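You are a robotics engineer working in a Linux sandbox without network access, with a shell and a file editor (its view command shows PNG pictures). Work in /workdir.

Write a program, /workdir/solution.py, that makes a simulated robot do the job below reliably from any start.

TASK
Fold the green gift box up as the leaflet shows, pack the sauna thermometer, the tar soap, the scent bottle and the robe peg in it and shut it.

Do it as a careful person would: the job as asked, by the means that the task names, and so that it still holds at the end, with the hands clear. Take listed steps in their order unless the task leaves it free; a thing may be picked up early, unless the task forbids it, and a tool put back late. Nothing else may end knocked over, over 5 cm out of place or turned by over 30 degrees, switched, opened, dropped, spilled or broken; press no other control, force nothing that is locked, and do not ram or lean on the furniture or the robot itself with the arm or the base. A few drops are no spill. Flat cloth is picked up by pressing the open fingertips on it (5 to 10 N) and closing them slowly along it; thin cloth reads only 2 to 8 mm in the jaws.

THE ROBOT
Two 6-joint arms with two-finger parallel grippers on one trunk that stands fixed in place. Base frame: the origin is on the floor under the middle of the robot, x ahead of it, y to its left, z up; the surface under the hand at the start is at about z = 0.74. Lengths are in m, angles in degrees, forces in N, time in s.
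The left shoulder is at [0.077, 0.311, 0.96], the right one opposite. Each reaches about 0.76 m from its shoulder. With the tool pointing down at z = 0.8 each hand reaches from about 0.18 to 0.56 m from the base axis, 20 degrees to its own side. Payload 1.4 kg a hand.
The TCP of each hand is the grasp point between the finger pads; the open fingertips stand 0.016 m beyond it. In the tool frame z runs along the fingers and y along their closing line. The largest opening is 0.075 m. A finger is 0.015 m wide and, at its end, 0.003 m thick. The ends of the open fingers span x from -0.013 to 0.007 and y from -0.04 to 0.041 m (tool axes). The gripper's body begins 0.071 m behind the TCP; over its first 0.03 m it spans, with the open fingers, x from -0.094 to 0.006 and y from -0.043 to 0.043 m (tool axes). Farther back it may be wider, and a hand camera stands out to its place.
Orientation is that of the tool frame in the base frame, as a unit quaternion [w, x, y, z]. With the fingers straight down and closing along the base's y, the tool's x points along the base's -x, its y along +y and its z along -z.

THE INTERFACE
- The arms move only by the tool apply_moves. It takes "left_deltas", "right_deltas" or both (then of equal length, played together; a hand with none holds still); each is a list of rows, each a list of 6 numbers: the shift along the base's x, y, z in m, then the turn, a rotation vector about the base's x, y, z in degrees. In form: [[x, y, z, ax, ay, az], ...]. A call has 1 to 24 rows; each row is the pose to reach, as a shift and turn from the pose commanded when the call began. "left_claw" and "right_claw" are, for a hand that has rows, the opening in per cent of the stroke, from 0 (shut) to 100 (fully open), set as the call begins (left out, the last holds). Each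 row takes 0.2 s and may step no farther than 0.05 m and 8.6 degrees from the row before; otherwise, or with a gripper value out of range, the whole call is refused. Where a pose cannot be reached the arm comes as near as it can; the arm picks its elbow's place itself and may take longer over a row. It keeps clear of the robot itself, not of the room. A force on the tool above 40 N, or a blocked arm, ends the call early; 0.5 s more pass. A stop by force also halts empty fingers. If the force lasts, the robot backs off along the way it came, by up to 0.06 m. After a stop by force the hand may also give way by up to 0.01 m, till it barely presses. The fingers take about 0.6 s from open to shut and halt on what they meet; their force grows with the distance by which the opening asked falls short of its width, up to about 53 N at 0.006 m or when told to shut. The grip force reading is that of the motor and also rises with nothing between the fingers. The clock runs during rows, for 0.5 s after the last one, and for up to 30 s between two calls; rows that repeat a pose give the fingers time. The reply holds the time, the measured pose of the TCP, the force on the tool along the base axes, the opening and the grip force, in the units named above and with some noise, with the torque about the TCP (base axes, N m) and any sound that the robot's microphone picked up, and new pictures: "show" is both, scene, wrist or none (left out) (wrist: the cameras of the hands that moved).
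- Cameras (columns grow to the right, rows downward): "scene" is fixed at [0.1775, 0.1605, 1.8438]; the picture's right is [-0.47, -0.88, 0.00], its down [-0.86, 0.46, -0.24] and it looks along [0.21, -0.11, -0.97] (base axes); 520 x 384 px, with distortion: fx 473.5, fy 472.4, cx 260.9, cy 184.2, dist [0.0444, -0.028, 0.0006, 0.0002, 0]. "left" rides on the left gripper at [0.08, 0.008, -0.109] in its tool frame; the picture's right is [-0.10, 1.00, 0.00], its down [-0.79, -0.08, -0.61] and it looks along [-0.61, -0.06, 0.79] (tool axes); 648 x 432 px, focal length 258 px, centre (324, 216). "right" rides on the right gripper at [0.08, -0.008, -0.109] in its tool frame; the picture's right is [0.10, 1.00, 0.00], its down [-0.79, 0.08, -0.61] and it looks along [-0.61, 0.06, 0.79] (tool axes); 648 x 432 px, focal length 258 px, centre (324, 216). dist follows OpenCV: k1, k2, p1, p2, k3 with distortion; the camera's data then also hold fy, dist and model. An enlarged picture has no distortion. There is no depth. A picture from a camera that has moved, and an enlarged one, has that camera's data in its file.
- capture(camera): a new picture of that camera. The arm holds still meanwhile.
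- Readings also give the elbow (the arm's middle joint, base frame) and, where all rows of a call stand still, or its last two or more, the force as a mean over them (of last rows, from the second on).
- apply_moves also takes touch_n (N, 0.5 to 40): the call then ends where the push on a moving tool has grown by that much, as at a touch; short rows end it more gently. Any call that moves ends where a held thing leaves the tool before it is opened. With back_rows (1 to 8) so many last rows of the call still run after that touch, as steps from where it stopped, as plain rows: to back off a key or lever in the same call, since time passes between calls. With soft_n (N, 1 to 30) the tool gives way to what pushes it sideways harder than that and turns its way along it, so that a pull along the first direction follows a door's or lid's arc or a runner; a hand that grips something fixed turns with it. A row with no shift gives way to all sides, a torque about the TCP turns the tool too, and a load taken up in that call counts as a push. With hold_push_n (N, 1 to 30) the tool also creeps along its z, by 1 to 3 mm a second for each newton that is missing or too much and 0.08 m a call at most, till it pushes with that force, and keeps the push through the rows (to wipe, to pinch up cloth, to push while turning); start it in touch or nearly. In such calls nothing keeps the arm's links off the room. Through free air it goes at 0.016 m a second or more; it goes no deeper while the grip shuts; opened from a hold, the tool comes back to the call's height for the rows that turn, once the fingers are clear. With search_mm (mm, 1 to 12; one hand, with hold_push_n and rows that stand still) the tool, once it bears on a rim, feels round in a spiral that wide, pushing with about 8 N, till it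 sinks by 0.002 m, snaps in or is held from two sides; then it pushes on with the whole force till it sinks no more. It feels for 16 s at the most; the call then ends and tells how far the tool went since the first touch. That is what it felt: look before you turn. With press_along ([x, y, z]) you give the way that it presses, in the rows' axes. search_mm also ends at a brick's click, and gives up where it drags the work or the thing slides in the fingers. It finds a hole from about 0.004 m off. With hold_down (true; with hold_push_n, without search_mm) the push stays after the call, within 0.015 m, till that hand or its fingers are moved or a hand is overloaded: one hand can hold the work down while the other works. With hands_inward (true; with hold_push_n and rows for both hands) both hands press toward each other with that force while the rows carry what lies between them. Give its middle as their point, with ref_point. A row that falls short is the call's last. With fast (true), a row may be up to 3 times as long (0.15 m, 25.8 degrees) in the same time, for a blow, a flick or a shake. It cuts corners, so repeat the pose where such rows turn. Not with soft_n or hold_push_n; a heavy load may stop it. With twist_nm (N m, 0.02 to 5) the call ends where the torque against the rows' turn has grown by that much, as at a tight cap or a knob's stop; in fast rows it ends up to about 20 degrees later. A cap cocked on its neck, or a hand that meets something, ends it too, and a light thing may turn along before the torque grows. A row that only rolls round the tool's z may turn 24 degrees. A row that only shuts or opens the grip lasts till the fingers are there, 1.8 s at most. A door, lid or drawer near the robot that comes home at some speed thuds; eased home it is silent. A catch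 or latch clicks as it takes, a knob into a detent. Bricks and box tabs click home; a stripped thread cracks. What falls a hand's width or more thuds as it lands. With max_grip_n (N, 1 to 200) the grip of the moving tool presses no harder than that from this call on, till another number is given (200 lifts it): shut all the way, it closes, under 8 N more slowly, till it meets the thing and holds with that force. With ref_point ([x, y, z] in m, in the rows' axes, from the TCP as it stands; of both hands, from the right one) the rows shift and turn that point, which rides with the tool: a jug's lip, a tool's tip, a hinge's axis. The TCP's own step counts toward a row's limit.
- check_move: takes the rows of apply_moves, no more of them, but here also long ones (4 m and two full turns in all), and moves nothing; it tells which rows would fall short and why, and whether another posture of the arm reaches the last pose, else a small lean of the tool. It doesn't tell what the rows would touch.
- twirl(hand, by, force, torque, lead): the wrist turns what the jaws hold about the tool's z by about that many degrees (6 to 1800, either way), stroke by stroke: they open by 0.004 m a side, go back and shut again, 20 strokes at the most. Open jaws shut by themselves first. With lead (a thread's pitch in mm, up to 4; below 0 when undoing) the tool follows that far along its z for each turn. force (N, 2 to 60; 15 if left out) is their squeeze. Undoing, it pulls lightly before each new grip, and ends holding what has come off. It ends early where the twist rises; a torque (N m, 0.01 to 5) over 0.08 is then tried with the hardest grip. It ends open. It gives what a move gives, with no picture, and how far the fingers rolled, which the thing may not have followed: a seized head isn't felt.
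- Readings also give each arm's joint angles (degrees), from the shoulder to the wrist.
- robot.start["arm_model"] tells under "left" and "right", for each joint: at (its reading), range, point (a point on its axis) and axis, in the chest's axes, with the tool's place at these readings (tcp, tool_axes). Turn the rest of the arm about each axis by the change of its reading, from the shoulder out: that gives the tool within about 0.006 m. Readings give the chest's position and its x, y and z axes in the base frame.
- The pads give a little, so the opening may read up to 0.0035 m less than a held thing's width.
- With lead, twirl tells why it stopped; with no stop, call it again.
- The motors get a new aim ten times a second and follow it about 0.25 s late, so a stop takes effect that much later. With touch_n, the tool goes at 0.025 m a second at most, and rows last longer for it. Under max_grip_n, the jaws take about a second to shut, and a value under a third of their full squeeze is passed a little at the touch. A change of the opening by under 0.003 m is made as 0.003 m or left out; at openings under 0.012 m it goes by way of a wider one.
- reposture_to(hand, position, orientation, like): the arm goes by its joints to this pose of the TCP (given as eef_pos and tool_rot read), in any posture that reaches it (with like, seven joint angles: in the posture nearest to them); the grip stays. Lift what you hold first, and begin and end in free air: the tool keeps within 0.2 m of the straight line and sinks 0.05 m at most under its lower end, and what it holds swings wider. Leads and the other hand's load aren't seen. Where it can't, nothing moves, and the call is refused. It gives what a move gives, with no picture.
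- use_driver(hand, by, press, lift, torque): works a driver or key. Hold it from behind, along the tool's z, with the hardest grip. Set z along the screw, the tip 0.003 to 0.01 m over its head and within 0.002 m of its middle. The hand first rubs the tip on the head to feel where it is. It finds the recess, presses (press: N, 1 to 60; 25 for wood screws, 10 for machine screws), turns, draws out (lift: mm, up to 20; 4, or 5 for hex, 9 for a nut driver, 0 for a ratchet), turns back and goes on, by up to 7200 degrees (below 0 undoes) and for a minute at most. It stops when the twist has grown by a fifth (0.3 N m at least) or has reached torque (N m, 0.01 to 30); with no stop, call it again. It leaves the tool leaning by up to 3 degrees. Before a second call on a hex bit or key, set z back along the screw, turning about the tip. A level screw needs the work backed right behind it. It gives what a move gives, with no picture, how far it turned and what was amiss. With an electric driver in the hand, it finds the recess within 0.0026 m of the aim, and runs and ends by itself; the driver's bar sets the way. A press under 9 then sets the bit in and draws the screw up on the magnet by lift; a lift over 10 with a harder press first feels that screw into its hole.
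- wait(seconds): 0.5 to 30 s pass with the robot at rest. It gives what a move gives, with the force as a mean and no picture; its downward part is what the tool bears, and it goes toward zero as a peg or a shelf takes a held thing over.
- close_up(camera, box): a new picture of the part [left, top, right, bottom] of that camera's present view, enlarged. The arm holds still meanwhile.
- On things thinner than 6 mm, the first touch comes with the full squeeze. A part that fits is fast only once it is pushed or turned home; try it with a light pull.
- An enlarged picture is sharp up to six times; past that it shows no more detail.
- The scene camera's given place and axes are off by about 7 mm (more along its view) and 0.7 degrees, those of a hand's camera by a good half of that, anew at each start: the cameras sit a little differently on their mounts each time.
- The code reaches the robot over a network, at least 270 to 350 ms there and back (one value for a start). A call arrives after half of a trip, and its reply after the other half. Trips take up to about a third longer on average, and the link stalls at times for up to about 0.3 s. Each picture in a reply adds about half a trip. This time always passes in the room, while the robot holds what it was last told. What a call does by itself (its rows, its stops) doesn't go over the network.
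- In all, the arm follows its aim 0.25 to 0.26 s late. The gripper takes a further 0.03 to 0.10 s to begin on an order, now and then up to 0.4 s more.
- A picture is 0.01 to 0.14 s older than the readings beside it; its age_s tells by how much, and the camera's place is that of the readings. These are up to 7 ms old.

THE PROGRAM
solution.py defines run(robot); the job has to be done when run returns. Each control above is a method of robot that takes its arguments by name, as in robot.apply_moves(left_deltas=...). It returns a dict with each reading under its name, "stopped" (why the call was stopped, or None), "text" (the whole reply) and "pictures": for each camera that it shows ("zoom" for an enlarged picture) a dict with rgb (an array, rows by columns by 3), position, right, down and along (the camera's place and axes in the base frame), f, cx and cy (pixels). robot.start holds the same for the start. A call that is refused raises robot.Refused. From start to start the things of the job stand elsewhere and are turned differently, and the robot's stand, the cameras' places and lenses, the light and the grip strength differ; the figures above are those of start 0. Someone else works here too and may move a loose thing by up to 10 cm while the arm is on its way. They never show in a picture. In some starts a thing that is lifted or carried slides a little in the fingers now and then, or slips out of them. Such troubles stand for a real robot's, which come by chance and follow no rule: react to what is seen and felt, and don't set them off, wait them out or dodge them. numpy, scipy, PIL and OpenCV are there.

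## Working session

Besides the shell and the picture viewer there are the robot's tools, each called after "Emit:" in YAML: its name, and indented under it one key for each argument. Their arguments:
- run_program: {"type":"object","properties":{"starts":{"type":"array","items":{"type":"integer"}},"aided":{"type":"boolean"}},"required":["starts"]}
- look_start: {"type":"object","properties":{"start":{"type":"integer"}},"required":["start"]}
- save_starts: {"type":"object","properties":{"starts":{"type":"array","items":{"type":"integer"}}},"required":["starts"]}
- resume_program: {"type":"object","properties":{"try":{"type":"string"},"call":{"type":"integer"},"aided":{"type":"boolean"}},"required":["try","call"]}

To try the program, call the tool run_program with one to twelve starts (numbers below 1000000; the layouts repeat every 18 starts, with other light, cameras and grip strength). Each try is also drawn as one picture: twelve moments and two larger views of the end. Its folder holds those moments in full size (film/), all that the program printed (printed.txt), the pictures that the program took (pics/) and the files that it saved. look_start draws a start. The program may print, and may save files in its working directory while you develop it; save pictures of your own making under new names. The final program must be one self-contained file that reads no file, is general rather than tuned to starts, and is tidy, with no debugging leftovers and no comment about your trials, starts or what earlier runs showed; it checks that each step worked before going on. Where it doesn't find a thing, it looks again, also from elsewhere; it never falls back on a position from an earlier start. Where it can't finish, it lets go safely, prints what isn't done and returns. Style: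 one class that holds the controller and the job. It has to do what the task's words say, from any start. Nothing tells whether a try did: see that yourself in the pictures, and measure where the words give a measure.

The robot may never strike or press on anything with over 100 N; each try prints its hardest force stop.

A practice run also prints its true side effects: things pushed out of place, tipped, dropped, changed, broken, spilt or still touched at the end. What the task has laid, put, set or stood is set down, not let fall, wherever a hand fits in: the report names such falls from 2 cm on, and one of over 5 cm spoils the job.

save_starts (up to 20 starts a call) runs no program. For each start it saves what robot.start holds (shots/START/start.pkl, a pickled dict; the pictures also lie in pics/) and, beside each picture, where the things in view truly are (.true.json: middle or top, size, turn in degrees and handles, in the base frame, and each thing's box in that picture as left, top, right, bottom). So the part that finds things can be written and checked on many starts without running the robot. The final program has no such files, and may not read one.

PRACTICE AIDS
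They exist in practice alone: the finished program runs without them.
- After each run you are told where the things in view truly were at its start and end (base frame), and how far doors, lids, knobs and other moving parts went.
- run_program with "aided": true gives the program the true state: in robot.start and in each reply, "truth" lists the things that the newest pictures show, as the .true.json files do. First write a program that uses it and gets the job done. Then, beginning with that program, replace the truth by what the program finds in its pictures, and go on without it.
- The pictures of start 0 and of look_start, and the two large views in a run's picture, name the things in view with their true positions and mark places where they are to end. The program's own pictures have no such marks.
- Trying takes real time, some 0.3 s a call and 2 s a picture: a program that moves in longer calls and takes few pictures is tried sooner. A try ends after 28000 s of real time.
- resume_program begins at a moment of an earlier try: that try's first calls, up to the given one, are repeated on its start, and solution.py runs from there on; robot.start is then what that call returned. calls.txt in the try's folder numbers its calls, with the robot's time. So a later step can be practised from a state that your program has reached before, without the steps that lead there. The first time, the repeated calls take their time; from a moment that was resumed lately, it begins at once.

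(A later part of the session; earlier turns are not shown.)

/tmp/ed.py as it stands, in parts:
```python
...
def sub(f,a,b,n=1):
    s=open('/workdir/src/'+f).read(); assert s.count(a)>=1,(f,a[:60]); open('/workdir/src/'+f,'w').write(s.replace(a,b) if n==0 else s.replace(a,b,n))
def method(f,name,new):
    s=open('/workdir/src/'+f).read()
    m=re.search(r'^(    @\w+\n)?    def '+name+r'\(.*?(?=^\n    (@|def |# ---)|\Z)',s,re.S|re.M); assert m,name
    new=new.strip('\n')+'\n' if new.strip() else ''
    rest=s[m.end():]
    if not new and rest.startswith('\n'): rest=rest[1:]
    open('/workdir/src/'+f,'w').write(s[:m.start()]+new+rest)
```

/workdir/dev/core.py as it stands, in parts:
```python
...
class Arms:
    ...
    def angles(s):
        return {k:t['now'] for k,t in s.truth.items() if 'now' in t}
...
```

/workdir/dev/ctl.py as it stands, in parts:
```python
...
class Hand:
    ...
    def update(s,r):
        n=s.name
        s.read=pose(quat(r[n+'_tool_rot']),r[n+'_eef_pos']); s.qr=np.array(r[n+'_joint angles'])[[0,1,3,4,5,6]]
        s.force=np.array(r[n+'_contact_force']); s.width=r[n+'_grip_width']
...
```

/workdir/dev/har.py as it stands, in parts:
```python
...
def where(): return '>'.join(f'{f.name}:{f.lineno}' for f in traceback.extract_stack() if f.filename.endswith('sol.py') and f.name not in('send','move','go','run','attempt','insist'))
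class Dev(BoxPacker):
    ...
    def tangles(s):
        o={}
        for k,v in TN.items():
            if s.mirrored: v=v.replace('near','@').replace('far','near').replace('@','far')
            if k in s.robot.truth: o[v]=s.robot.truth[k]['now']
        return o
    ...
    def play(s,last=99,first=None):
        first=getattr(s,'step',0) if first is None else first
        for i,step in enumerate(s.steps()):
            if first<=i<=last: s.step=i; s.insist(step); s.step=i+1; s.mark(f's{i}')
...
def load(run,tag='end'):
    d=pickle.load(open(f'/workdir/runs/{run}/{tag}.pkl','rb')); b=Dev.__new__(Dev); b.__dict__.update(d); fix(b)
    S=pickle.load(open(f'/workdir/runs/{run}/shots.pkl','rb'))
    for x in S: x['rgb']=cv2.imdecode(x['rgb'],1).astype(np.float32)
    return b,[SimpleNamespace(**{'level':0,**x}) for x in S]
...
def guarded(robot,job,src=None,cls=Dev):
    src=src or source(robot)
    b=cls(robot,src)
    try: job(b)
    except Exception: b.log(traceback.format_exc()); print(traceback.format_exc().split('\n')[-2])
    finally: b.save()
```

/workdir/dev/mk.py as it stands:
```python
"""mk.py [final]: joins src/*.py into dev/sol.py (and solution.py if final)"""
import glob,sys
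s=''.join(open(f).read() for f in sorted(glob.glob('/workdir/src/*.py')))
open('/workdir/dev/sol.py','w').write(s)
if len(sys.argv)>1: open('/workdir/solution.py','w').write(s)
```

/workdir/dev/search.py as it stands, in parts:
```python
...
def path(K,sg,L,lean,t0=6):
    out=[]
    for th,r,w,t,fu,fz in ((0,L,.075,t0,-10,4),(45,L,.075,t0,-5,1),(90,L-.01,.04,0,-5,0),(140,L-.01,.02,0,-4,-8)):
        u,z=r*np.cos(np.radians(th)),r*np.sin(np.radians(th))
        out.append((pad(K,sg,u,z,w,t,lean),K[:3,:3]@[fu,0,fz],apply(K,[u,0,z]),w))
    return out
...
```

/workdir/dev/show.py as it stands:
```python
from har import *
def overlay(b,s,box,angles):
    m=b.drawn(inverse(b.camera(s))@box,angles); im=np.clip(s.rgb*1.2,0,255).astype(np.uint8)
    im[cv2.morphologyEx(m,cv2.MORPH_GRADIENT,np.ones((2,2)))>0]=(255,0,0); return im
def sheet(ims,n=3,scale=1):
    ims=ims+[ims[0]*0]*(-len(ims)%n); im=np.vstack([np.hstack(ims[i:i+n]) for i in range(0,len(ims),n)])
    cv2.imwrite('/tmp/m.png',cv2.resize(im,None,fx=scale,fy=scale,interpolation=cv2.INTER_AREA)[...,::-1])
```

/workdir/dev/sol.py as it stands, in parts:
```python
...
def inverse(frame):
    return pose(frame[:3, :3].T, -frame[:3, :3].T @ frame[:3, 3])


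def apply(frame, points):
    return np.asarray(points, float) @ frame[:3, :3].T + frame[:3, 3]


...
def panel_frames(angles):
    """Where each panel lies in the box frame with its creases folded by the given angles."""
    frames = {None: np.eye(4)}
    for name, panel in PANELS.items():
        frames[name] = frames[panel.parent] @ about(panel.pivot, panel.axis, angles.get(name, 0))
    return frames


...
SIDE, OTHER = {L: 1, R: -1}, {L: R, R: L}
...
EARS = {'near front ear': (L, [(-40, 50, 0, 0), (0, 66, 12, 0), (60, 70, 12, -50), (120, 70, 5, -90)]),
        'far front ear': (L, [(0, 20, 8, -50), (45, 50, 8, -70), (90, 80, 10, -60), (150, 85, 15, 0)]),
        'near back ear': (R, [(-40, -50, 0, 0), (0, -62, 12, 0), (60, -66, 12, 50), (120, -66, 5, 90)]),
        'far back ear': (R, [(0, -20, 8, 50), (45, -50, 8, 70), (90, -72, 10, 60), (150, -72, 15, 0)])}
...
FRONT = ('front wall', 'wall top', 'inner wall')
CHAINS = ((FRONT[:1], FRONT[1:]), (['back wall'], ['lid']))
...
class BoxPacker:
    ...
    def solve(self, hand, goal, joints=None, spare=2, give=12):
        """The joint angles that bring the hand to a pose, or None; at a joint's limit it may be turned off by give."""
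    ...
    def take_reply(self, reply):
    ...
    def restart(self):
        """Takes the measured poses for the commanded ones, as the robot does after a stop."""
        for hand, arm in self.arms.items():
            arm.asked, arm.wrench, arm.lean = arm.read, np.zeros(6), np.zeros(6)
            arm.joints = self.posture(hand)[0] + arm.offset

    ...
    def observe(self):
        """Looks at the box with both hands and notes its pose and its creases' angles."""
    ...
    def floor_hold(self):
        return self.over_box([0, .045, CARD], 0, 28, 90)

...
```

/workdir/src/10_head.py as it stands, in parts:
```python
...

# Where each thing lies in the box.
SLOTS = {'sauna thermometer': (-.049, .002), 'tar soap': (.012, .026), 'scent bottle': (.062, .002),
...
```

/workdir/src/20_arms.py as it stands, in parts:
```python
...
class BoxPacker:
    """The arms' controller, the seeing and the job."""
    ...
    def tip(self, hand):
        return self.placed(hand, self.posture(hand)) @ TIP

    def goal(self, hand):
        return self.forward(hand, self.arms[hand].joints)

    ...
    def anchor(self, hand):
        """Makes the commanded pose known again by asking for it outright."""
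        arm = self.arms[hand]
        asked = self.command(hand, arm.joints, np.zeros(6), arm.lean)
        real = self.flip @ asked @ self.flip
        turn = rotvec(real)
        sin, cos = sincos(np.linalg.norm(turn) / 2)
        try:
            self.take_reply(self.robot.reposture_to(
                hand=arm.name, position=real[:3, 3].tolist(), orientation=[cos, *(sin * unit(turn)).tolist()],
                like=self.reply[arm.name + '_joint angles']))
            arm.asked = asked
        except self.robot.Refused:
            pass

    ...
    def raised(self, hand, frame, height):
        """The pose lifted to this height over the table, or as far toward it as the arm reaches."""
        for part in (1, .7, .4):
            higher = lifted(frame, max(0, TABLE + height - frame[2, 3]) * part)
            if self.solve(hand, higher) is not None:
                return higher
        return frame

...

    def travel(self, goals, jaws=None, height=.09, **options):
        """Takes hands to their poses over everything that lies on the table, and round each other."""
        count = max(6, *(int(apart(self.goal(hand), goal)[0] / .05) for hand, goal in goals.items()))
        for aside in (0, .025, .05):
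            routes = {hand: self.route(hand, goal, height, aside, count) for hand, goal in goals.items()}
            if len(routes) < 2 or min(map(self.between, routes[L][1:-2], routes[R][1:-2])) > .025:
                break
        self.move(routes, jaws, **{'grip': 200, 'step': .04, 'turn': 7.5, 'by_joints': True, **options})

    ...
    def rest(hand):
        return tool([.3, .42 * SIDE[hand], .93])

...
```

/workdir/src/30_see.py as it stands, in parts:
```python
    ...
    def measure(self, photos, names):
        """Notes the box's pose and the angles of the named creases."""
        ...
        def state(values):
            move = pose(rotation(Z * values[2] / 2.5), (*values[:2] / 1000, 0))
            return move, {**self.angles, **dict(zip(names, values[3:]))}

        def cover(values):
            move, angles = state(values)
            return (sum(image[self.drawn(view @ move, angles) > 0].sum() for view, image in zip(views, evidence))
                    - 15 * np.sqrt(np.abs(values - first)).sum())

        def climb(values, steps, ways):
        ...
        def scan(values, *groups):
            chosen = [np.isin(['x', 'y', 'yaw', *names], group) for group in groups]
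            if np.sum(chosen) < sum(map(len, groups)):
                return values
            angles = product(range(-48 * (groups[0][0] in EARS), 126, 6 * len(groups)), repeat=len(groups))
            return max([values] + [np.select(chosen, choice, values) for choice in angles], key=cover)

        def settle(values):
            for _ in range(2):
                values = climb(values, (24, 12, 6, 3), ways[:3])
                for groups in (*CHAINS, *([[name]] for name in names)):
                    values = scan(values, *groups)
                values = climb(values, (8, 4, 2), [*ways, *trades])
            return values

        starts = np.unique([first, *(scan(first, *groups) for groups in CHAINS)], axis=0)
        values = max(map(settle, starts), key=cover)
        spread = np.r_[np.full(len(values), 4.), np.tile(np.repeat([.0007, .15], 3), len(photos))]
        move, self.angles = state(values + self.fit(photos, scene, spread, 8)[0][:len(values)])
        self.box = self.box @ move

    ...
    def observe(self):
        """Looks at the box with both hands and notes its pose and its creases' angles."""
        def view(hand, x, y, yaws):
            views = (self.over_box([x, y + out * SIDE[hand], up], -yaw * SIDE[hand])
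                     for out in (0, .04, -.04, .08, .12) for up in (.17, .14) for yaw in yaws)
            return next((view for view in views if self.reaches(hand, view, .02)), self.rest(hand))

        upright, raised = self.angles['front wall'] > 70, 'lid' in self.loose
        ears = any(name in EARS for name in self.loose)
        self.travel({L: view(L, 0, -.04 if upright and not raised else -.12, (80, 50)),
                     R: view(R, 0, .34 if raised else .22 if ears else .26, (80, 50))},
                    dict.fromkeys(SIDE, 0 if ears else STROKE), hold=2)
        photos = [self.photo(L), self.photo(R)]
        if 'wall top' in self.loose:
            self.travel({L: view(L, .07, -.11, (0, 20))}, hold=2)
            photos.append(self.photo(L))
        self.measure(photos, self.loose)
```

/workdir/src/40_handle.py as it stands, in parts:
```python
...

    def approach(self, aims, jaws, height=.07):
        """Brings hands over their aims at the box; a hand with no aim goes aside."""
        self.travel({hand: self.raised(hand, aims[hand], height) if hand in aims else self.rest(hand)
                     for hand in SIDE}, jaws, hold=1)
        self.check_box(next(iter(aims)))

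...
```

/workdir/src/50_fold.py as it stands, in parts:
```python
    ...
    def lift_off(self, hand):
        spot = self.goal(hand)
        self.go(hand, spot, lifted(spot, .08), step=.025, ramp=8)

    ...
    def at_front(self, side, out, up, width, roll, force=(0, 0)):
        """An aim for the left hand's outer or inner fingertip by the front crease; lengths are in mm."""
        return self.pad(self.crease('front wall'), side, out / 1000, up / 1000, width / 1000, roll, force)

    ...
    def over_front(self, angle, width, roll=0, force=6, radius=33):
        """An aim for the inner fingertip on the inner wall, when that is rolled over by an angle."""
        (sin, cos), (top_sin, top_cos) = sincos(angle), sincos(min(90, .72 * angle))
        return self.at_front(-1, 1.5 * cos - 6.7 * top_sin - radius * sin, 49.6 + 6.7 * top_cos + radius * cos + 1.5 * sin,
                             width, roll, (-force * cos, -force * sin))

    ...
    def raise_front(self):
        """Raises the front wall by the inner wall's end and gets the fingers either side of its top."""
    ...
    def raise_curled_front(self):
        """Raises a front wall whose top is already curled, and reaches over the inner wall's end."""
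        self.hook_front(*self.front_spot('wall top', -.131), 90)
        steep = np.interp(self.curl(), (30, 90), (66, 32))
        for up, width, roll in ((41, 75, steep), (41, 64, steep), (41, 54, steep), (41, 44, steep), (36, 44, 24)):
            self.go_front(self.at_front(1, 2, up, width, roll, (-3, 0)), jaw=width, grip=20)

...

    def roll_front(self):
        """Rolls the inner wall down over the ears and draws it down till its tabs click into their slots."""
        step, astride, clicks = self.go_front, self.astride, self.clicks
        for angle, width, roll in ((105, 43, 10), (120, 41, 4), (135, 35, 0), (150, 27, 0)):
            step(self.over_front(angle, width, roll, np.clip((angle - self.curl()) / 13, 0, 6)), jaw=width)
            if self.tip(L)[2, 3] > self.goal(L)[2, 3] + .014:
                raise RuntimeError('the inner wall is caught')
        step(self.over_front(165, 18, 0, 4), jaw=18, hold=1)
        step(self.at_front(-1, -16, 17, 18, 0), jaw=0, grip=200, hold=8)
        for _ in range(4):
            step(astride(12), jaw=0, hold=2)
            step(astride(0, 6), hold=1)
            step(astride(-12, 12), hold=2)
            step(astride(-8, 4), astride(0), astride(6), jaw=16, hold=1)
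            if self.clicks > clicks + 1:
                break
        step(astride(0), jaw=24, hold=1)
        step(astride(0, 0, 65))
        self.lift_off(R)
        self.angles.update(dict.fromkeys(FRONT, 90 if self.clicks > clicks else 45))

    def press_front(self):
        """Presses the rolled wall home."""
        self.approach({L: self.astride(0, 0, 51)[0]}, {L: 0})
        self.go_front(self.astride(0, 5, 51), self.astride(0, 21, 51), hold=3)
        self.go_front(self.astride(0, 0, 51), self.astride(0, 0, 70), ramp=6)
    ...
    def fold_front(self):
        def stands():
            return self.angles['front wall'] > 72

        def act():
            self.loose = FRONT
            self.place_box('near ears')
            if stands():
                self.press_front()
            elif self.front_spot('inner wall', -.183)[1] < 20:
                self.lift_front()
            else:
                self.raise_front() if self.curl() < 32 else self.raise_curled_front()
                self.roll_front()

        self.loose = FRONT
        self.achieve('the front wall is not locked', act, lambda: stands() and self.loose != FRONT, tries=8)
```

```bash
cd /workdir; cat dev/ed.py; cat > /tmp/e.py <<'E'
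from ed import *
method('50_fold.py','roll_front','''    def roll_front(self):
        """Rolls the inner wall down over the ears and draws it down till its tabs click into their slots."""
        step, astride, clicks, curl = self.go_front, self.astride, self.clicks, self.curl()
        self.angles.update(zip(FRONT, (50, 45, 30)))
        for angle, width, roll in ((105, 43, 10), (120, 41, 4), (135, 35, 0), (150, 27, 0)):
            step(self.over_front(angle, width, roll, np.clip((angle - curl) / 13, 0, 6)), jaw=width)
            if self.tip(L)[2, 3] > self.goal(L)[2, 3] + .014:
                raise RuntimeError('the inner wall is caught')
        step(self.over_front(165, 18, 0, 4), jaw=18, hold=1)
        step(self.at_front(-1, -16, 17, 18, 0), jaw=0, grip=200, hold=8)
        if self.arms[L].width < .007:
            raise RuntimeError('the rolled wall is not in the fingers')
        for _ in range(4):
            step(astride(12), jaw=0, hold=2)
            step(astride(0, 6), hold=1)
            step(astride(-12, 12), hold=2)
            step(astride(-8, 4), astride(0), astride(6), jaw=16, hold=1)
            if self.clicks > clicks + 1:
                break
        step(astride(0), jaw=24, hold=1)
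        step(astride(0, 0, 65))
        self.lift_off(R)
        if self.clicks > clicks:
            self.angles.update(dict.fromkeys(FRONT, 90))
''')
sub('50_fold.py',"""                self.raise_front() if self.curl() < 32 else self.raise_curled_front()
""","""                (self.raise_front if self.curl() < 38 else self.raise_curled_front)()
""")
sub('30_see.py',"""            angles = product(range(-48 * (groups[0][0] in EARS), 126, 6 * len(groups)), repeat=len(groups))
""","""            angles = product(*(range(-48 * (name in EARS), 54 if name in FRONT[1:] else 126, 6 * len(groups))
                               for name, *_ in groups))
""")
sub('30_see.py',"""        starts = np.unique([first, *(scan(first, *groups) for groups in CHAINS)], axis=0)
""","""        starts = np.unique([first, *(scan(first, *groups) for groups in CHAINS)], axis=0)
""")
sub('20_arms.py',"""            arm.asked = asked
        except""","""            arm.asked = arm.read if self.reply['stopped'] else asked
        except""")
E
tools/py /tmp/e.py; python3 dev/mk.py
cat > /tmp/a.py <<'E'
from show import *
for run in ('118_start230','117_start230'):
    b,S=load(run)
    S=[s for s in S if 'observe' in s.where and 'wall top' in s.loose]
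    G=[]
    for s in S:
        if G and s.n-G[-1][-1].n<=2: G[-1].append(s)
        else: G.append([s])
    for ph in G:
        s=ph[-1]; out=[]
        for prior in (None,(50,45,30)):
            b.box=s.box; b.angles=dict(s.angles)
            if prior: b.angles.update(zip(FRONT,prior))
            t=time.time(); BoxPacker.measure(b,ph,FRONT); d=inverse(b.W@s.tbox)@b.box
            out.append(f'{time.time()-t:.0f}s {[round(b.angles[k]) for k in FRONT]} e{d[0,3]*1000:.0f},{d[1,3]*1000:.0f}')
        print(s.n,len(ph),[round(s.tangles[k]) for k in FRONT],[round(s.angles[k]) for k in FRONT],*out)
E
tools/py /tmp/a.py
```

```text
import re
def sub(f,a,b,n=1):
    s=open('/workdir/src/'+f).read(); assert s.count(a)>=1,(f,a[:60]); open('/workdir/src/'+f,'w').write(s.replace(a,b) if n==0 else s.replace(a,b,n))
def method(f,name,new):
    s=open('/workdir/src/'+f).read()
    m=re.search(r'^(    @\w+\n)?    def '+name+r'\(.*?(?=^\n    (@|def |# ---)|\Z)',s,re.S|re.M); assert m,name
    new=new.strip('\n')+'\n' if new.strip() else ''
    rest=s[m.end():]
    if not new and rest.startswith('\n'): rest=rest[1:]
    open('/workdir/src/'+f,'w').write(s[:m.start()]+new+rest)
274 3 [0, 8, 0] [0, 12, 0] 2s [-1, 5, 6] e-0,-1 2s [-1, 5, 6] e-0,-1
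286 3 [26, 11, 2] [27, 10, 2] 1s [25, 9, 6] e-1,-1 2s [25, 7, 9] e-1,-1
305 3 [50, 29, 2] [25, 9, 6] 2s [50, 28, 3] e-1,-1 2s [51, 17, 13] e-1,-1
333 3 [51, 29, 2] [47, 121, 64] 2s [48, 94, 45] e-1,1 2s [47, 104, 39] e-1,0
345 3 [51, 29, 2] [47, 125, 60] 1s [48, 122, 63] e0,-2 3s [54, -2, 30] e-0,-0
375 3 [51, 29, 3] [48, 125, 58] 2s [48, 167, 33] e0,-1 2s [50, 82, 38] e0,-0
387 3 [51, 29, 3] [49, 130, 57] 1s [48, 126, 55] e0,-3 2s [53, 8, 21] e-0,-1
435 3 [52, 22, 2] [45, 45, 45] 2s [53, 19, 5] e-1,-1 2s [53, 19, 5] e-1,-1
447 3 [52, 22, 2] [50, 142, 45] 1s [50, 143, 43] e-0,-1 2s [55, -3, 24] e-0,-0
459 3 [13, 11, 2] [50, 12, 83] 2s [9, 19, 0] e-1,-1 2s [10, 10, 8] e-1,-1
471 3 [24, 18, 2] [27, 10, 2] 1s [22, 7, 18] e-1,-1 2s [24, -6, 30] e-1,-1
483 3 [23, 18, 2] [22, 7, 18] 1s [22, 9, 16] e-0,-1 2s [20, 24, 1] e-0,-1
509 3 [90, 81, 98] [90, 90, 90] 1s [88, 96, 92] e-0,-0 2s [83, 72, 26] e-0,-2
272 2 [0, 8, 0] [0, 12, 0] 1s [-1, 8, 4] e-0,-1 1s [-1, 10, 3] e-0,-1
282 2 [25, 11, 2] [27, 10, 2] 1s [25, 8, 8] e-1,-1 1s [26, 1, 14] e-1,-1
305 2 [50, 47, 41] [25, 6, 9] 1s [48, 48, 42] e-0,0 1s [48, 46, 43] e-0,0
317 2 [50, 47, 41] [18, 11, 14] 1s [52, -12, 39] e-1,1 1s [49, 57, 31] e-1,0
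353 2 [23, 46, 41] [90, 90, 90] 1s [22, 46, 41] e-1,-1 1s [22, 54, 34] e-1,-0
390 2 [52, 17, 27] [90, 90, 90] 1s [52, 26, 19] e-0,-0 1s [54, 4, 38] e-0,-0
400 2 [52, 14, 22] [49, 93, 87] 1s [52, 59, -29] e0,-0 2s [52, 59, -29] e0,-0
410 2 [52, 14, 22] [51, 10, 27] 1s [54, 0, 33] e0,-1 1s [52, 14, 21] e0,-0
446 2 [32, 21, 31] [90, 90, 90] 1s [32, 9, 44] e-0,-0 1s [31, 21, 34] e-0,-0
482 2 [32, 17, 28] [90, 90, 90] 1s [30, 22, 25] e0,-0 1s [30, 20, 26] e0,-0
518 2 [32, 17, 28] [90, 90, 90] 1s [29, 48, -7] e-0,-0 1s [29, 40, 3] e-0,-0
554 2 [32, 17, 28] [90, 90, 90] 1s [30, 29, 17] e-0,0 1s [30, 20, 26] e-0,0
```

```bash
cd /workdir; cat > /tmp/e.py <<'E'
from ed import *
sub('30_see.py',"""            angles = product(*(range(-48 * (name in EARS), 54 if name in FRONT[1:] else 126, 6 * len(groups))
                               for name, *_ in groups))
""","""            angles = product(range(-48 * (groups[0][0] in EARS), 126, 6 * len(groups)), repeat=len(groups))
""")
sub('30_see.py',"""            move, angles = state(values)
            return (sum(""","""            move, angles = state(values)
            if any(angles[name] > max(FREE_CURL, self.angles[name] + 12) for name in FRONT[1:]):
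                return -np.inf
            return (sum(""")
sub('10_head.py',"""# Where each thing lies in the box.""","""# The most that the creases of the front wall's top keep of a fold before the tabs lock.
FREE_CURL = 58

# Where each thing lies in the box.""")
E
tools/py /tmp/e.py; python3 dev/mk.py; tools/py /tmp/a.py
```

```text
274 3 [0, 8, 0] [0, 12, 0] 2s [-1, 5, 6] e-0,-1 2s [-1, 5, 6] e-0,-1
286 3 [26, 11, 2] [27, 10, 2] 1s [25, 9, 6] e-1,-1 2s [25, 7, 9] e-1,-1
305 3 [50, 29, 2] [25, 9, 6] 2s [50, 28, 3] e-1,-1 2s [44, 48, 63] e-0,0
333 3 [51, 29, 2] [47, 121, 64] 3s [47, 124, 61] e-1,-0 2s [48, 40, 56] e-0,1
345 3 [51, 29, 2] [47, 125, 60] 2s [48, 125, 58] e0,-2 2s [54, -2, 30] e-0,-0
375 3 [51, 29, 3] [48, 125, 58] 3s [48, 138, 51] e0,-1 2s [49, 44, 67] e0,0
387 3 [51, 29, 3] [49, 130, 57] 2s [48, 126, 55] e0,-3 2s [46, 46, 62] e-0,0
435 3 [52, 22, 2] [45, 45, 45] 2s [53, 19, 5] e-1,-1 2s [53, 19, 5] e-1,-1
447 3 [52, 22, 2] [50, 142, 45] 1s [50, 143, 43] e-0,-1 2s [55, -3, 24] e-0,-0
459 3 [13, 11, 2] [50, 12, 83] 3s [9, 19, 0] e-1,-1 3s [10, 10, 8] e-1,-1
471 3 [24, 18, 2] [27, 10, 2] 1s [22, 7, 18] e-1,-1 2s [24, -6, 30] e-1,-1
483 3 [23, 18, 2] [22, 7, 18] 1s [22, 9, 16] e-0,-1 3s [20, 24, 1] e-0,-1
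509 3 [90, 81, 98] [90, 90, 90] 3s [88, 100, 88] e-0,-0 2s [83, 51, 52] e-0,-1
272 2 [0, 8, 0] [0, 12, 0] 2s [-1, 8, 4] e-0,-1 2s [-1, 10, 3] e-0,-1
282 2 [25, 11, 2] [27, 10, 2] 2s [25, 8, 8] e-1,-1 2s [26, 1, 14] e-1,-1
305 2 [50, 47, 41] [25, 6, 9] 1s [48, 48, 42] e-0,0 1s [48, 46, 43] e-0,0
317 2 [50, 47, 41] [18, 11, 14] 1s [52, -12, 39] e-1,1 1s [48, 35, 56] e-1,1
353 2 [23, 46, 41] [90, 90, 90] 2s [25, 17, 69] e-1,0 1s [22, 49, 38] e-1,-1
390 2 [52, 17, 27] [90, 90, 90] 2s [52, 26, 19] e-0,-0 1s [54, 4, 38] e-0,-0
400 2 [52, 14, 22] [49, 93, 87] 1s [51, 102, 41] e1,-1 1s [51, 55, 58] e-0,0
410 2 [52, 14, 22] [51, 10, 27] 1s [54, 0, 33] e0,-1 1s [50, 58, 58] e0,-0
446 2 [32, 21, 31] [90, 90, 90] 2s [32, 9, 44] e-0,-0 1s [31, 21, 34] e-0,-0
482 2 [32, 17, 28] [90, 90, 90] 2s [30, 22, 25] e0,-0 1s [30, 20, 26] e0,-0
518 2 [32, 17, 28] [90, 90, 90] 2s [29, 48, -7] e-0,-0 1s [29, 40, 3] e-0,-0
554 2 [32, 17, 28] [90, 90, 90] 2s [30, 29, 17] e-0,0 1s [30, 20, 26] e-0,0
```

```bash
cd /workdir; cat > /tmp/e.py <<'E'
from ed import *
sub('30_see.py',"""            if any(angles[name] > max(FREE_CURL, self.angles[name] + 12) for name in FRONT[1:]):
                return -np.inf
""","")
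sub('10_head.py',"""# The most that the creases of the front wall's top keep of a fold before the tabs lock.
FREE_CURL = 58

""","")
sub('30_see.py',"view(L, .07, -.11, (0, 20))","view(L, .05, .01, (0, 20))")
E
tools/py /tmp/e.py; python3 dev/mk.py
cat > solution.py <<'E'
import sys; sys.path.insert(0,'/workdir/dev')
from har import *
class D(Dev):
    plan=[105,135,165]
    def over_front(s,angle,*a):
        if s.plan and angle==s.plan[0]: s.plan=s.plan[1:]; raise RuntimeError('injected')
        return super().over_front(angle,*a)
def run(robot): guarded(robot, lambda b:b.play(7),cls=D)
E
```

```text
(no output)
```

Emit:
resume_program:
  try: "117_start230"
  call: 262
  aided: true

```text
start 230: the program ran to its end; ended at 1051 s after 194 calls; force stops 0; side effects: none; picture: runs/119_start230/film.png
truly, at the start (base frame, m): green gift box middle [0.365, -0.029, 0.741], turned -174.0 degrees; sauna thermometer middle [0.694, 0.162, 0.752], turned 120.0 degrees; green gift box inside top [0.365, -0.031, 0.743], turned -174.0 degrees; tar soap middle [0.257, 0.306, 0.752], turned -16.0 degrees; scent bottle middle [0.486, -0.429, 0.752], turned 154.0 degrees; robe peg middle [0.285, -0.439, 0.755], turned 101.0 degrees; green gift box wall top middle [0.351, 0.103, 0.742], turned to 0.0 degrees (shut 90.0, open 0.0); green gift box front wall middle [0.354, 0.076, 0.742], turned to 0.0 degrees (shut 90.0, open 0.0); green gift box inner wall middle [0.348, 0.13, 0.742], turned to 0.0 degrees (shut 90.0, open 0.0); green gift box back wall middle [0.376, -0.134, 0.741], turned to 0.0 degrees (shut 90.0, open 0.0); green gift box lid middle [0.386, -0.234, 0.742], turned to -0.0 degrees (shut 90.0, open 0.0); green gift box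 right front ear middle [0.229, 0.064, 0.742], turned to 0.0 degrees (shut 90.0, open 0.0); green gift box right lid wing middle [0.272, -0.25, 0.741], turned to 0.0 degrees (shut 90.0, open 0.0); green gift box right back ear middle [0.251, -0.147, 0.741], turned to 0.0 degrees (shut 90.0, open 0.0); green gift box lid flap middle [0.396, -0.33, 0.742], turned to 0.0 degrees (shut 90.0, open 0.0); green gift box right side middle [0.24, -0.042, 0.741], turned to 0.0 degrees (shut 90.0, open 0.0)
truly, at the end (base frame, m): green gift box middle [0.405, 0.044, 0.741], turned 175.0 degrees; sauna thermometer middle [0.694, 0.162, 0.752], turned 120.0 degrees; green gift box inside top [0.405, 0.042, 0.743], turned 175.0 degrees; tar soap middle [0.329, 0.416, 0.752], turned 25.0 degrees; scent bottle middle [0.486, -0.429, 0.752], turned 154.0 degrees; robe peg middle [0.285, -0.439, 0.755], turned 101.0 degrees; green gift box right side middle [0.304, 0.052, 0.766], turned to 90.0 degrees (shut 90.0, open 0.0); green gift box wall top middle [0.412, 0.122, 0.79], turned to 81.3 degrees (shut 90.0, open 0.0); green gift box right back ear middle [0.325, -0.027, 0.765], turned to 92.5 degrees (shut 90.0, open 0.0); green gift box inner wall middle [0.412, 0.118, 0.767], turned to 97.7 degrees (shut 90.0, open 0.0); green gift box lid flap middle [0.379, -0.258, 0.742], turned to 0.1 degrees (shut 90.0, open 0.0); green gift box front wall middle [0.413, 0.125, 0.766], turned to 89.5 degrees (shut 90.0, open 0.0); green gift box lid middle [0.388, -0.162, 0.742], turned to -0.0 degrees (shut 90.0, open 0.0); green gift box back wall middle [0.396, -0.062, 0.742], turned to 0.0 degrees (shut 90.0, open 0.0); green gift box left back ear middle [0.473, -0.043, 0.765],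 turned to 84.0 degrees (shut 90.0, open 0.0); green gift box left side middle [0.506, 0.035, 0.766], turned to 90.7 degrees (shut 90.0, open 0.0)
truly, parts that move: green gift box wall top turns from 90 (shut) to 0 (open) degrees: 0 at the start, -0.1 to 108.1 on the way, 81.3 at the end; green gift box front wall turns from 90 (shut) to 0 (open) degrees: 0 at the start, -0.2 to 90.6 on the way, 89.5 at the end; green gift box inner wall turns from 90 (shut) to 0 (open) degrees: 0 at the start, -0.3 to 106.6 on the way, 97.7 at the end; green gift box back wall turns from 90 (shut) to 0 (open) degrees: 0 at the start, -0.5 to 0.2 on the way, 0 at the end; green gift box lid turns from 90 (shut) to 0 (open) degrees: -0 at the start, -0.2 to 0.2 on the way, -0 at the end; green gift box right front ear turns from 90 (shut) to 0 (open) degrees: 0 at the start, 0 to 91.9 on the way, 89.6 at the end; green gift box right lid wing turns from 90 (shut) to 0 (open) degrees: 0 at the start, 0 to 0.2 on the way, 0.2 at the end; green gift box right back ear turns from 90 (shut) to 0 (open) degrees: 0 at the start, 0 to 93 on the way, 92.5 at the end
sol.Unfinished: the front wall is not locked
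```

```bash
cd /workdir; tools/wl 119_start230 286 600 | grep -v "let_\|check err\|shif" | cut -c1-130
```

```text
286 683s] seen 0.406,0.051,176 e-1,-1,-0.2 front=26 wt=11 iw=2
289 rais53 b[1 1] r[3 -1 2]w0F23
290 rais54 front=80 wt=19 iw=7 b[1 1] l[0 7 4]w0F3
291 rais56 front=91 wt=23 iw=9 b[1 1] l[0 8 3]w0F7
292 rais57 wt=45 iw=14 nfe=92 b[1 1] l[0 7 0]w46F6
293 rais59 wt=60 b[1 1] l[-1 4 -3]w46F6
294 rais59 wt=71 iw=16 b[1 1] l[0 3 -3]w46F5
294 703s] TROUBLE injected | attempt:1824>act:1720>roll_front:1679>over_front:6
306 727s] seen 0.406,0.050,176 e-1,-1,-0.0 front=50(+3) wt=37(-36) iw=3(+35)
308 736s] TROUBLE the box is not where it was | attempt:1824>act:1719>raise_curled_front:1663>hook_front:1619>approach:1252>check_
320 759s] seen 0.405,0.054,176 e-1,-1,-0.1 front=39(-3) wt=30(+4)
323 rais53 b[1 1] r[3 -1 2]w0F22
324 rais54 front=82 wt=45 iw=5 b[1 1] l[1 9 3]w0F5
325 rais56 front=85 wt=54 iw=7 b[1 1] l[1 9 0]w0F7
326 rais57 front=67 b[1 1] l[1 5 -2]w46F5
327 rais59 front=52 wt=44 iw=4 b[1 1] l[2 -20 -5]w46F9
328 rais59 front=38 b[1 1] l[1 -31 -9]w46F11
329 roll79 front=36 wt=47 b[1 1] l[1 -33 -5]w43F8
330 roll79 front=45 wt=40 b[1 1] l[8 -29 -12]w40F3
330 782s] TROUBLE injected | attempt:1824>act:1720>roll_front:1679>over_front:6
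342 805s] seen 0.405,0.054,176 e-1,-0,-0.1 front=50 wt=37(-11) iw=4(+14)
344 814s] TROUBLE the box is not where it was | attempt:1824>act:1719>raise_curled_front:1663>hook_front:1619>approach:1252>check_
356 837s] seen 0.405,0.060,176 e-1,-2,-0.1 front=39(-5) wt=30(+5) iw=2(+4)
368 866s] seen 0.407,0.050,176 e-0,-1,-0.2 wt=30(+4)
371 rais53 b[0 1] r[3 -2 2]w0F22
372 rais54 front=80 wt=47 iw=5 b[0 1] l[0 10 4]w0F5
373 rais56 front=83 wt=56 iw=7 b[0 1] l[0 10 0]w0F7
374 rais57 wt=64 iw=10 b[0 1] l[0 12 -3]w46F3
375 rais59 wt=66 iw=8 b[0 1] l[0 4 4]w45F10
376 rais59 front=82 wt=73 iw=9 b[0 1] l[0 2 8]w45F11
377 roll79 front=65 wt=98 b[0 1] l[-1 -11 7]w42F10
378 roll79 wt=94 iw=16 b[0 1] l[-1 -9 15]w42F13
378 888s] TROUBLE the inner wall is caught | attempt:1824>act:1720>roll_front:1681
390 912s] seen 0.407,0.049,176 e-0,-0,-0.0 front=50 wt=50(-49) iw=4(+50)
393 hook20 front=10 b[-4 27] r[3 -2 2]w0F22
394 hook21 front=-0 wt=54 b[-4 27] l[-2 -20 10]w75F20
395 hook22 front=28 wt=100 iw=11 b[-4 27] l[1 21 19]w75F6
396 rais66 front=22 b[-4 27] l[1 11 15]w75F6
397 rais66 b[-4 27] l[1 12 14]w64F4
398 rais66 front=26 wt=96 b[-4 27] l[1 12 15]w53F5
399 rais66 b[-4 27] l[1 11 15]w44F5
400 rais66 front=22 wt=108 b[-4 27] l[0 16 13]w44F2
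401 roll79 front=12 wt=71 iw=5 b[-4 27] l[1 -18 -8]w44F6
402 roll79 front=17 wt=62 b[-4 27] l[7 -21 -12]w41F4
403 roll79 wt=59 b[-4 27] l[9 -29 -10]w36F3
404 roll79 b[-4 27] l[8 -31 -9]w27F2
404 942s] TROUBLE injected | attempt:1824>act:1720>roll_front:1682>over_front:6
416 966s] seen 0.409,0.022,174 e-0,-1,-0.2 front=26(+3) wt=59(-26) iw=4(+25)
428 995s] seen 0.408,0.046,176 e-0,-1,-0.1 wt=59(-18) iw=4(+17)
431 hook20 b[0 1] r[3 0 1]w0F22
432 hook21 front=36 b[0 1] l[1 6 2]w75F4
433 hook22 front=90 b[0 1] l[2 1 -2]w75F6
434 rais66 front=86 b[0 1] l[2 0 -3]w75F1
435 rais66 b[0 1] l[2 1 -1]w67F1
436 rais66 front=89 b[0 1] l[3 2 0]w54F1
437 rais66 b[0 1] l[3 2 0]w46F4
438 rais66 front=90 wt=70 b[0 1] l[3 2 4]w46F5
439 roll79 front=86 wt=94 iw=10 b[0 1] l[2 -3 -2]w43F5
440 roll79 iw=16 b[0 1] l[1 -2 4]w40F8
441 roll79 iw=23 b[0 1] l[0 -1 8]w36F8
442 roll79 front=88 wt=97 iw=50 ffe=90 b[0 1] l[1 -2 4]w25F7
443 roll82 iw=59 b[0 1] l[1 0 4]w20F6
444 roll83 wt=84 iw=79 b[0 1] l[2 1 6]w16F5
445 roll87 wt=68 iw=106 b[0 1] l[1 0 1]w12F8
446 roll88 wt=70 b[0 1] l[2 0 1]w10F9
447 roll89 wt=79 iw=102 b[0 1] l[2 -1 1]w11F16
448 1035s] TEXT ['heard: click, click'] rows 7 <genexpr>:1832>fold_front:1723>act:1720>roll_front:1690>go_front:1595
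448 roll90 wt=81 iw=98 b[0 1] l[0 0 0]w16F4
449 roll93 b[0 1] l[0 -1 2]w24F5
450 roll94 b[0 1] l[0 -1 1]w24F3
451 roll95 b[0 1] r[2 -1 1]w0F4
456 1050s] seen 0.407,0.047,176 e-0,0,-0.0 front=90 wt=81(-4) iw=98(-9)
456 1050s] Traceback (most recent call last):
456 1050s] MARK end
```

```bash
cd /workdir; cat > /tmp/e.py <<'E'
from ed import *
sub('20_arms.py',"""        count = max(6, *(int(""","""        height = max(height, self.headroom())
        count = max(6, *(int(""")
sub('20_arms.py',"""    def travel(self, goals""",'''    def headroom(self):
        """How high a hand must be to pass over the front panels."""
        return apply(panel_frames(self.angles)['inner wall'], [0, -.186, 0])[2] + .035 * (self.angles['front wall'] > 35)

    def travel(self, goals''')
sub('40_handle.py',"""    def approach(self, aims, jaws, height=.07):
        \"\"\"Brings hands over their aims at the box; a hand with no aim goes aside.\"\"\"
        self.travel({hand: self.raised(hand, aims[hand], height) if hand in aims else self.rest(hand)
                     for hand in SIDE}, jaws, hold=1)
""","""    def approach(self, aims, jaws):
        \"\"\"Brings hands over their aims at the box; a hand with no aim goes aside.\"\"\"
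        height = max(.07, self.headroom())
        self.travel({hand: self.raised(hand, aims[hand], height) if hand in aims else self.rest(hand)
                     for hand in SIDE}, jaws, hold=1)
""")
sub('50_fold.py',"self.curl() < 38","self.curl() < 28")
sub('50_fold.py',"(30, 90), (66, 32)","(30, 90), (74, 32)")
sub('50_fold.py',"self.loose != FRONT, tries=8","self.loose != FRONT, tries=12")
E
tools/py /tmp/e.py; python3 dev/mk.py; grep -n "approach(" src/*.py | cut -c1-170
cat > solution.py <<'E'
import sys; sys.path.insert(0,'/workdir/dev')
from har import *
class D(Dev):
    plan=[105,135]
    def over_front(s,angle,*a):
        if s.plan and angle==s.plan[0]: s.plan=s.plan[1:]; raise RuntimeError('injected')
        return super().over_front(angle,*a)
def run(robot): guarded(robot, lambda b:b.play(7),cls=D)
E
```

```text
src/40_handle.py:81:        self.approach(starts, dict.fromkeys(hands, 0))
src/40_handle.py:105:        self.approach({hand: start}, {hand: .03})
src/40_handle.py:117:    def approach(self, aims, jaws):
src/50_fold.py:33:        self.approach({hand: aim(opening, -5)[0]}, {hand: opening})
src/50_fold.py:78:        self.approach({hand: edge(start, (0, 0), .008)[0], OTHER[hand]: spot}, {hand: STROKE, OTHER[hand]: 0})
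src/50_fold.py:143:        self.approach({hand: aim(start, 0, .022)[0], OTHER[hand]: spot}, {hand: 0, OTHER[hand]: STROKE})
src/50_fold.py:161:        self.approach({R: aim(.025)[0], L: self.steadying(L)}, {R: 0, L: STROKE})
src/50_fold.py:212:        self.approach({L: aim(start, 0, 0, 16)[0], R: self.floor_hold()}, {L: STROKE, R: 0})
src/50_fold.py:245:        self.approach({L: arc(start, 0, 15)[0], R: self.floor_hold()}, {L: 0, R: 0})
src/50_fold.py:294:        self.approach({L: self.astride(0, 0, 51)[0]}, {L: 0})
src/60_lid.py:29:        self.approach({L: wall, R: swing(0)[0]}, {L: .028, R: .05})
src/60_lid.py:60:        self.approach({L: brace @ shift(0, 0, -.025), R: start[0]}, {L: .012, R: 0})
```

Emit:
resume_program:
  try: "117_start230"
  call: 262
  aided: true

```text
start 230: the program ran to its end; ended at 865 s after 107 calls; force stops 0; side effects: none; picture: runs/120_start230/film.png
truly, at the start (base frame, m): green gift box middle [0.365, -0.029, 0.741], turned -174.0 degrees; sauna thermometer middle [0.694, 0.162, 0.752], turned 120.0 degrees; green gift box inside top [0.365, -0.031, 0.743], turned -174.0 degrees; tar soap middle [0.257, 0.306, 0.752], turned -16.0 degrees; scent bottle middle [0.486, -0.429, 0.752], turned 154.0 degrees; robe peg middle [0.285, -0.439, 0.755], turned 101.0 degrees; green gift box wall top middle [0.351, 0.103, 0.742], turned to 0.0 degrees (shut 90.0, open 0.0); green gift box front wall middle [0.354, 0.076, 0.742], turned to 0.0 degrees (shut 90.0, open 0.0); green gift box inner wall middle [0.348, 0.13, 0.742], turned to 0.0 degrees (shut 90.0, open 0.0); green gift box back wall middle [0.376, -0.134, 0.741], turned to 0.0 degrees (shut 90.0, open 0.0); green gift box lid middle [0.386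, -0.234, 0.742], turned to -0.0 degrees (shut 90.0, open 0.0); green gift box right front ear middle [0.229, 0.064, 0.742], turned to 0.0 degrees (shut 90.0, open 0.0); green gift box right lid wing middle [0.272, -0.25, 0.741], turned to 0.0 degrees (shut 90.0, open 0.0); green gift box right back ear middle [0.251, -0.147, 0.741], turned to 0.0 degrees (shut 90.0, open 0.0); green gift box lid flap middle [0.396, -0.33, 0.742], turned to 0.0 degrees (shut 90.0, open 0.0); green gift box right side middle [0.24, -0.042, 0.741], turned to 0.0 degrees (shut 90.0, open 0.0)
truly, at the end (base frame, m): green gift box middle [0.404, 0.046, 0.742], turned 175.0 degrees; sauna thermometer middle [0.694, 0.162, 0.752], turned 120.0 degrees; green gift box inside top [0.404, 0.045, 0.743], turned 175.0 degrees; tar soap middle [0.329, 0.416, 0.752], turned 25.0 degrees; scent bottle middle [0.486, -0.429, 0.752], turned 154.0 degrees; robe peg middle [0.285, -0.439, 0.755], turned 101.0 degrees; green gift box wall top middle [0.41, 0.125, 0.789], turned to 91.1 degrees (shut 90.0, open 0.0); green gift box inner wall middle [0.41, 0.121, 0.766], turned to 88.0 degrees (shut 90.0, open 0.0); green gift box front wall middle [0.411, 0.128, 0.766], turned to 89.4 degrees (shut 90.0, open 0.0); green gift box lid flap middle [0.38, -0.255, 0.742], turned to 0.1 degrees (shut 90.0, open 0.0); green gift box lid middle [0.388, -0.159, 0.741], turned to 0.0 degrees (shut 90.0, open 0.0); green gift box right side middle [0.304, 0.054, 0.766], turned to 91.4 degrees (shut 90.0, open 0.0); green gift box left side middle [0.505, 0.038, 0.766], turned to 90.6 degrees (shut 90.0, open 0.0); green gift box right back ear middle [0.324, -0.024, 0.765], turned to 92.6 degrees (shut 90.0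, open 0.0); green gift box left back ear middle [0.472, -0.04, 0.765], turned to 85.0 degrees (shut 90.0, open 0.0); green gift box left lid wing middle [0.502, -0.172, 0.742], turned to 0.1 degrees (shut 90.0, open 0.0)
truly, parts that move: green gift box wall top turns from 90 (shut) to 0 (open) degrees: 0 at the start, -0.1 to 97.8 on the way, 91.1 at the end; green gift box front wall turns from 90 (shut) to 0 (open) degrees: 0 at the start, -0.1 to 90.6 on the way, 89.4 at the end; green gift box inner wall turns from 90 (shut) to 0 (open) degrees: 0 at the start, -0.3 to 108.3 on the way, 88 at the end; green gift box back wall turns from 90 (shut) to 0 (open) degrees: 0 at the start, -0.2 to 0.2 on the way, -0 at the end; green gift box lid turns from 90 (shut) to 0 (open) degrees: -0 at the start, -0.2 to -0 on the way, 0 at the end; green gift box right front ear turns from 90 (shut) to 0 (open) degrees: 0 at the start, 0 to 92.5 on the way, 89.6 at the end; green gift box right lid wing turns from 90 (shut) to 0 (open) degrees: 0 at the start, 0 to 0.2 on the way, 0.2 at the end; green gift box right back ear turns from 90 (shut) to 0 (open) degrees: 0 at the start, 0 to 93 on the way, 92.6 at the end
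```

```bash
cd /workdir; tools/wl 120_start230 294 600 | grep -v "let_\|check err\|shif" | cut -c1-130
```

```text
294 rais65 wt=70 nfe=91 b[1 1] l[0 4 0]w46F5
294 702s] TROUBLE injected | attempt:1830>act:1726>roll_front:1685>over_front:6
306 726s] seen 0.406,0.050,176 e-1,-1,-0.1 front=50 wt=35(-19) iw=2(+20)
309 hook26 b[1 1] r[4 -1 1]w0F21
310 hook27 front=54 b[1 0] l[2 6 -2]w75F3
311 hook28 front=90 b[1 1] l[2 1 1]w75F6
312 rais72 front=89 b[1 1] l[1 2 0]w75F4
313 rais72 b[1 1] l[2 2 0]w66F6
314 rais72 b[1 1] l[1 2 1]w54F1
315 rais72 b[1 1] l[1 2 1]w44F1
316 rais72 front=91 wt=63 iw=8 nfe=92 b[1 1] l[-1 0 6]w44F5
317 roll85 front=88 wt=92 iw=11 nfe=91 b[1 1] l[-2 -2 -2]w44F4
318 roll85 wt=95 iw=17 b[1 1] l[-1 -1 2]w41F7
318 756s] TROUBLE injected | attempt:1830>act:1726>roll_front:1685>over_front:6
330 780s] seen 0.406,0.049,176 e-0,0,-0.1 wt=51(-26) iw=4(+31)
333 hook26 b[0 0] r[4 -1 2]w0F23
334 hook27 front=55 b[0 0] l[3 8 -3]w75F3
335 hook28 front=90 b[0 0] l[3 0 1]w75F6
336 rais72 b[0 0] l[3 2 0]w75F2
337 rais72 b[0 0] l[4 2 0]w66F2
338 rais72 b[0 0] l[3 2 1]w54F3
339 rais72 b[0 0] l[3 2 0]w44F5
340 rais72 wt=68 iw=6 b[0 0] l[0 0 5]w44F4
341 roll85 front=86 wt=94 iw=10 b[0 0] l[-1 -4 -2]w44F3
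342 roll85 iw=16 b[0 0] l[-1 -2 4]w41F7
343 roll85 wt=92 iw=33 ffe=90 b[0 0] l[0 -3 4]w36F7
344 roll85 wt=98 iw=47 b[0 0] l[0 -3 2]w27F8
345 roll88 iw=62 b[0 0] l[-1 -1 3]w19F7
346 roll89 wt=77 iw=90 b[0 0] l[0 -1 5]w14F5
347 roll93 wt=68 iw=108 b[0 0] l[-1 0 0]w12F9
348 roll94 wt=70 b[0 0] l[0 -1 0]w9F7
349 roll95 wt=79 iw=101 b[0 0] l[1 -3 0]w11F17
350 roll96 iw=99 b[0 0] l[0 0 0]w16F4
351 824s] TEXT ['heard: click, click'] rows 3 <genexpr>:1838>fold_front:1729>act:1726>roll_front:1693>go_front:1601
351 roll93 b[0 0] l[0 -1 0]w11F9
352 roll94 wt=91 iw=90 b[0 -1] l[0 -2 0]w9F9
353 roll95 wt=94 iw=87 b[0 0] l[1 -3 0]w11F16
354 roll96 wt=91 b[0 0] l[0 1 1]w16F2
355 roll99 b[0 0] l[1 -1 1]w24F5
356 roll00 b[0 0] l[1 -1 0]w24F4
357 roll01 b[0 0] r[3 -2 2]w0F3
362 845s] seen 0.406,0.049,176 e-1,-0,-0.1 front=89 wt=91(-3) iw=88(+12)
365 pres08 b[1 0] l[3 -2 -2]w0F23
366 pres09 b[1 0] l[1 -2 1]w0F3
369 864s] seen 0.406,0.049,176 e-0,-0,-0.1 
369 864s] MARK s7
369 864s] MARK end
```

```bash
cd /workdir; cat > solution.py <<'E'
import sys; sys.path.insert(0,'/workdir/dev')
from har import *
class D(Dev):
    skip=True; armed=False
    def over_front(s,angle,*a):
        if angle==165 and s.skip: s.armed=True
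        return super().over_front(angle,*a)
    def go(s,*a,**k):
        if s.skip:
            if s.armed:
                s.skip=False; raise RuntimeError('left the tool')
            return
        super().go(*a,**k)
def job(b):
    _,S=load('117_start230'); p=[s for s in S if s.n<295][-1]; b.box=p.box; b.angles=dict(p.angles); b.loose=FRONT
    b.take_reply(b.robot.start); b.restart()
    b.arms[R].joints=b.solve(R,b.floor_hold()); b.arms[R].wrench=np.r_[0,0,-20,0,0,0.]
    tip=b.tip; b.tip=lambda h: b.goal(h) if b.skip else tip(h)
    go=b.go
    def anchor_first(*a,**k):
        try: go(*a,**k)
        except RuntimeError:
            b.restart(); raise
    b.go=anchor_first
    b.roll_front(); del b.go, b.tip; b.observe(); b.play(7)
def run(robot): guarded(robot, job, '117_start230/s6', cls=D)
E
cat > /tmp/a.py <<'E'
from show import *
b,S=load('117_start224')
for s in S:
    if s.n>100 and 'tar soap' in s.fresh: t=s.truth['tar soap']; print(s.n,s.hand,t['centre'],t['yaw'],t['tilt'],s.where[-60:])
ph=[s for s in S if s.n in (106,117)]+[s for s in S if s.n>117 and s.hand==L][:7]
sheet([np.clip(s.rgb*1.1,0,255).astype(np.uint8) for s in ph],3,.8)
print(b.mirrored,[s.n for s in ph])
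E
tools/py /tmp/a.py; tail -5 runs/117_start224/log.txt | cut -c1-200
```

```text
104 right [0.351, 0.326, 0.752] 142.0 0 able:1378>achieve:1806><lambda>:1378>bring:1357>look_at:1361
106 left [0.351, 0.326, 0.752] 142.0 0 able:1378>achieve:1806><lambda>:1378>bring:1346>look_at:1361
117 left [0.361, 0.29, 0.762] 147.0 90 able:1378>achieve:1806><lambda>:1378>bring:1346>look_at:1361
119 left [0.361, 0.29, 0.762] 147.0 90 <lambda>:1378>bring:1346>look_at:1363>search:1106>survey:864
120 right [0.361, 0.29, 0.762] 147.0 90 <lambda>:1378>bring:1346>look_at:1363>search:1106>survey:864
122 left [0.361, 0.29, 0.762] 147.0 90 <lambda>:1378>bring:1346>look_at:1363>search:1106>survey:864
123 right [0.361, 0.29, 0.762] 147.0 90 <lambda>:1378>bring:1346>look_at:1363>search:1106>survey:864
125 left [0.361, 0.29, 0.762] 147.0 90 <lambda>:1378>bring:1346>look_at:1363>search:1106>survey:864
126 right [0.361, 0.29, 0.762] 147.0 90 <lambda>:1378>bring:1346>look_at:1363>search:1106>survey:864
128 left [0.361, 0.29, 0.762] 147.0 90 <lambda>:1378>bring:1346>look_at:1363>search:1106>survey:864
129 right [0.361, 0.29, 0.762] 147.0 90 <lambda>:1378>bring:1346>look_at:1363>search:1106>survey:864
137 left [0.361, 0.29, 0.762] 147.0 90 <lambda>:1378>bring:1346>look_at:1363>search:1112>survey:864
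138 right [0.361, 0.29, 0.762] 147.0 90 <lambda>:1378>bring:1346>look_at:1363>search:1112>survey:864
146 left [0.361, 0.29, 0.762] 147.0 90 <lambda>:1378>bring:1346>look_at:1363>search:1112>survey:864
147 right [0.361, 0.29, 0.762] 147.0 90 <lambda>:1378>bring:1346>look_at:1363>search:1112>survey:864
149 left [0.361, 0.29, 0.762] 147.0 90 <lambda>:1378>bring:1346>look_at:1363>search:1112>survey:864
150 right [0.361, 0.29, 0.762] 147.0 90 <lambda>:1378>bring:1346>look_at:1363>search:1112>survey:864
152 left [0.361, 0.29, 0.762] 147.0 90 <lambda>:1378>bring:1346>look_at:1363>search:1112>survey:864
153 right [0.361, 0.29, 0.762] 147.0 90 <lambda>:1378>bring:1346>look_at:1363>search:1112>survey:864
155 left [0.361, 0.29, 0.762] 147.0 90 <lambda>:1378>bring:1346>look_at:1363>search:1112>survey:864
156 right [0.361, 0.29, 0.762] 147.0 90 <lambda>:1378>bring:1346>look_at:1363>search:1112>survey:864
158 left [0.361, 0.29, 0.762] 147.0 90 <lambda>:1378>bring:1346>look_at:1363>search:1112>survey:864
159 right [0.361, 0.29, 0.762] 147.0 90 <lambda>:1378>bring:1346>look_at:1363>search:1112>survey:864
161 left [0.361, 0.29, 0.762] 147.0 90 <lambda>:1378>bring:1346>look_at:1363>search:1112>survey:864
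162 right [0.361, 0.29, 0.762] 147.0 90 <lambda>:1378>bring:1346>look_at:1363>search:1112>survey:864
False [106, 117, 119, 122, 125, 128, 131, 134, 137]
  File "/workdir/dev/sol.py", line 1115, in search
    raise Unfinished(f'the {names[0]} is nowhere to be seen')
sol.Unfinished: the tar soap is nowhere to be seen

[165 364s] MARK end
```

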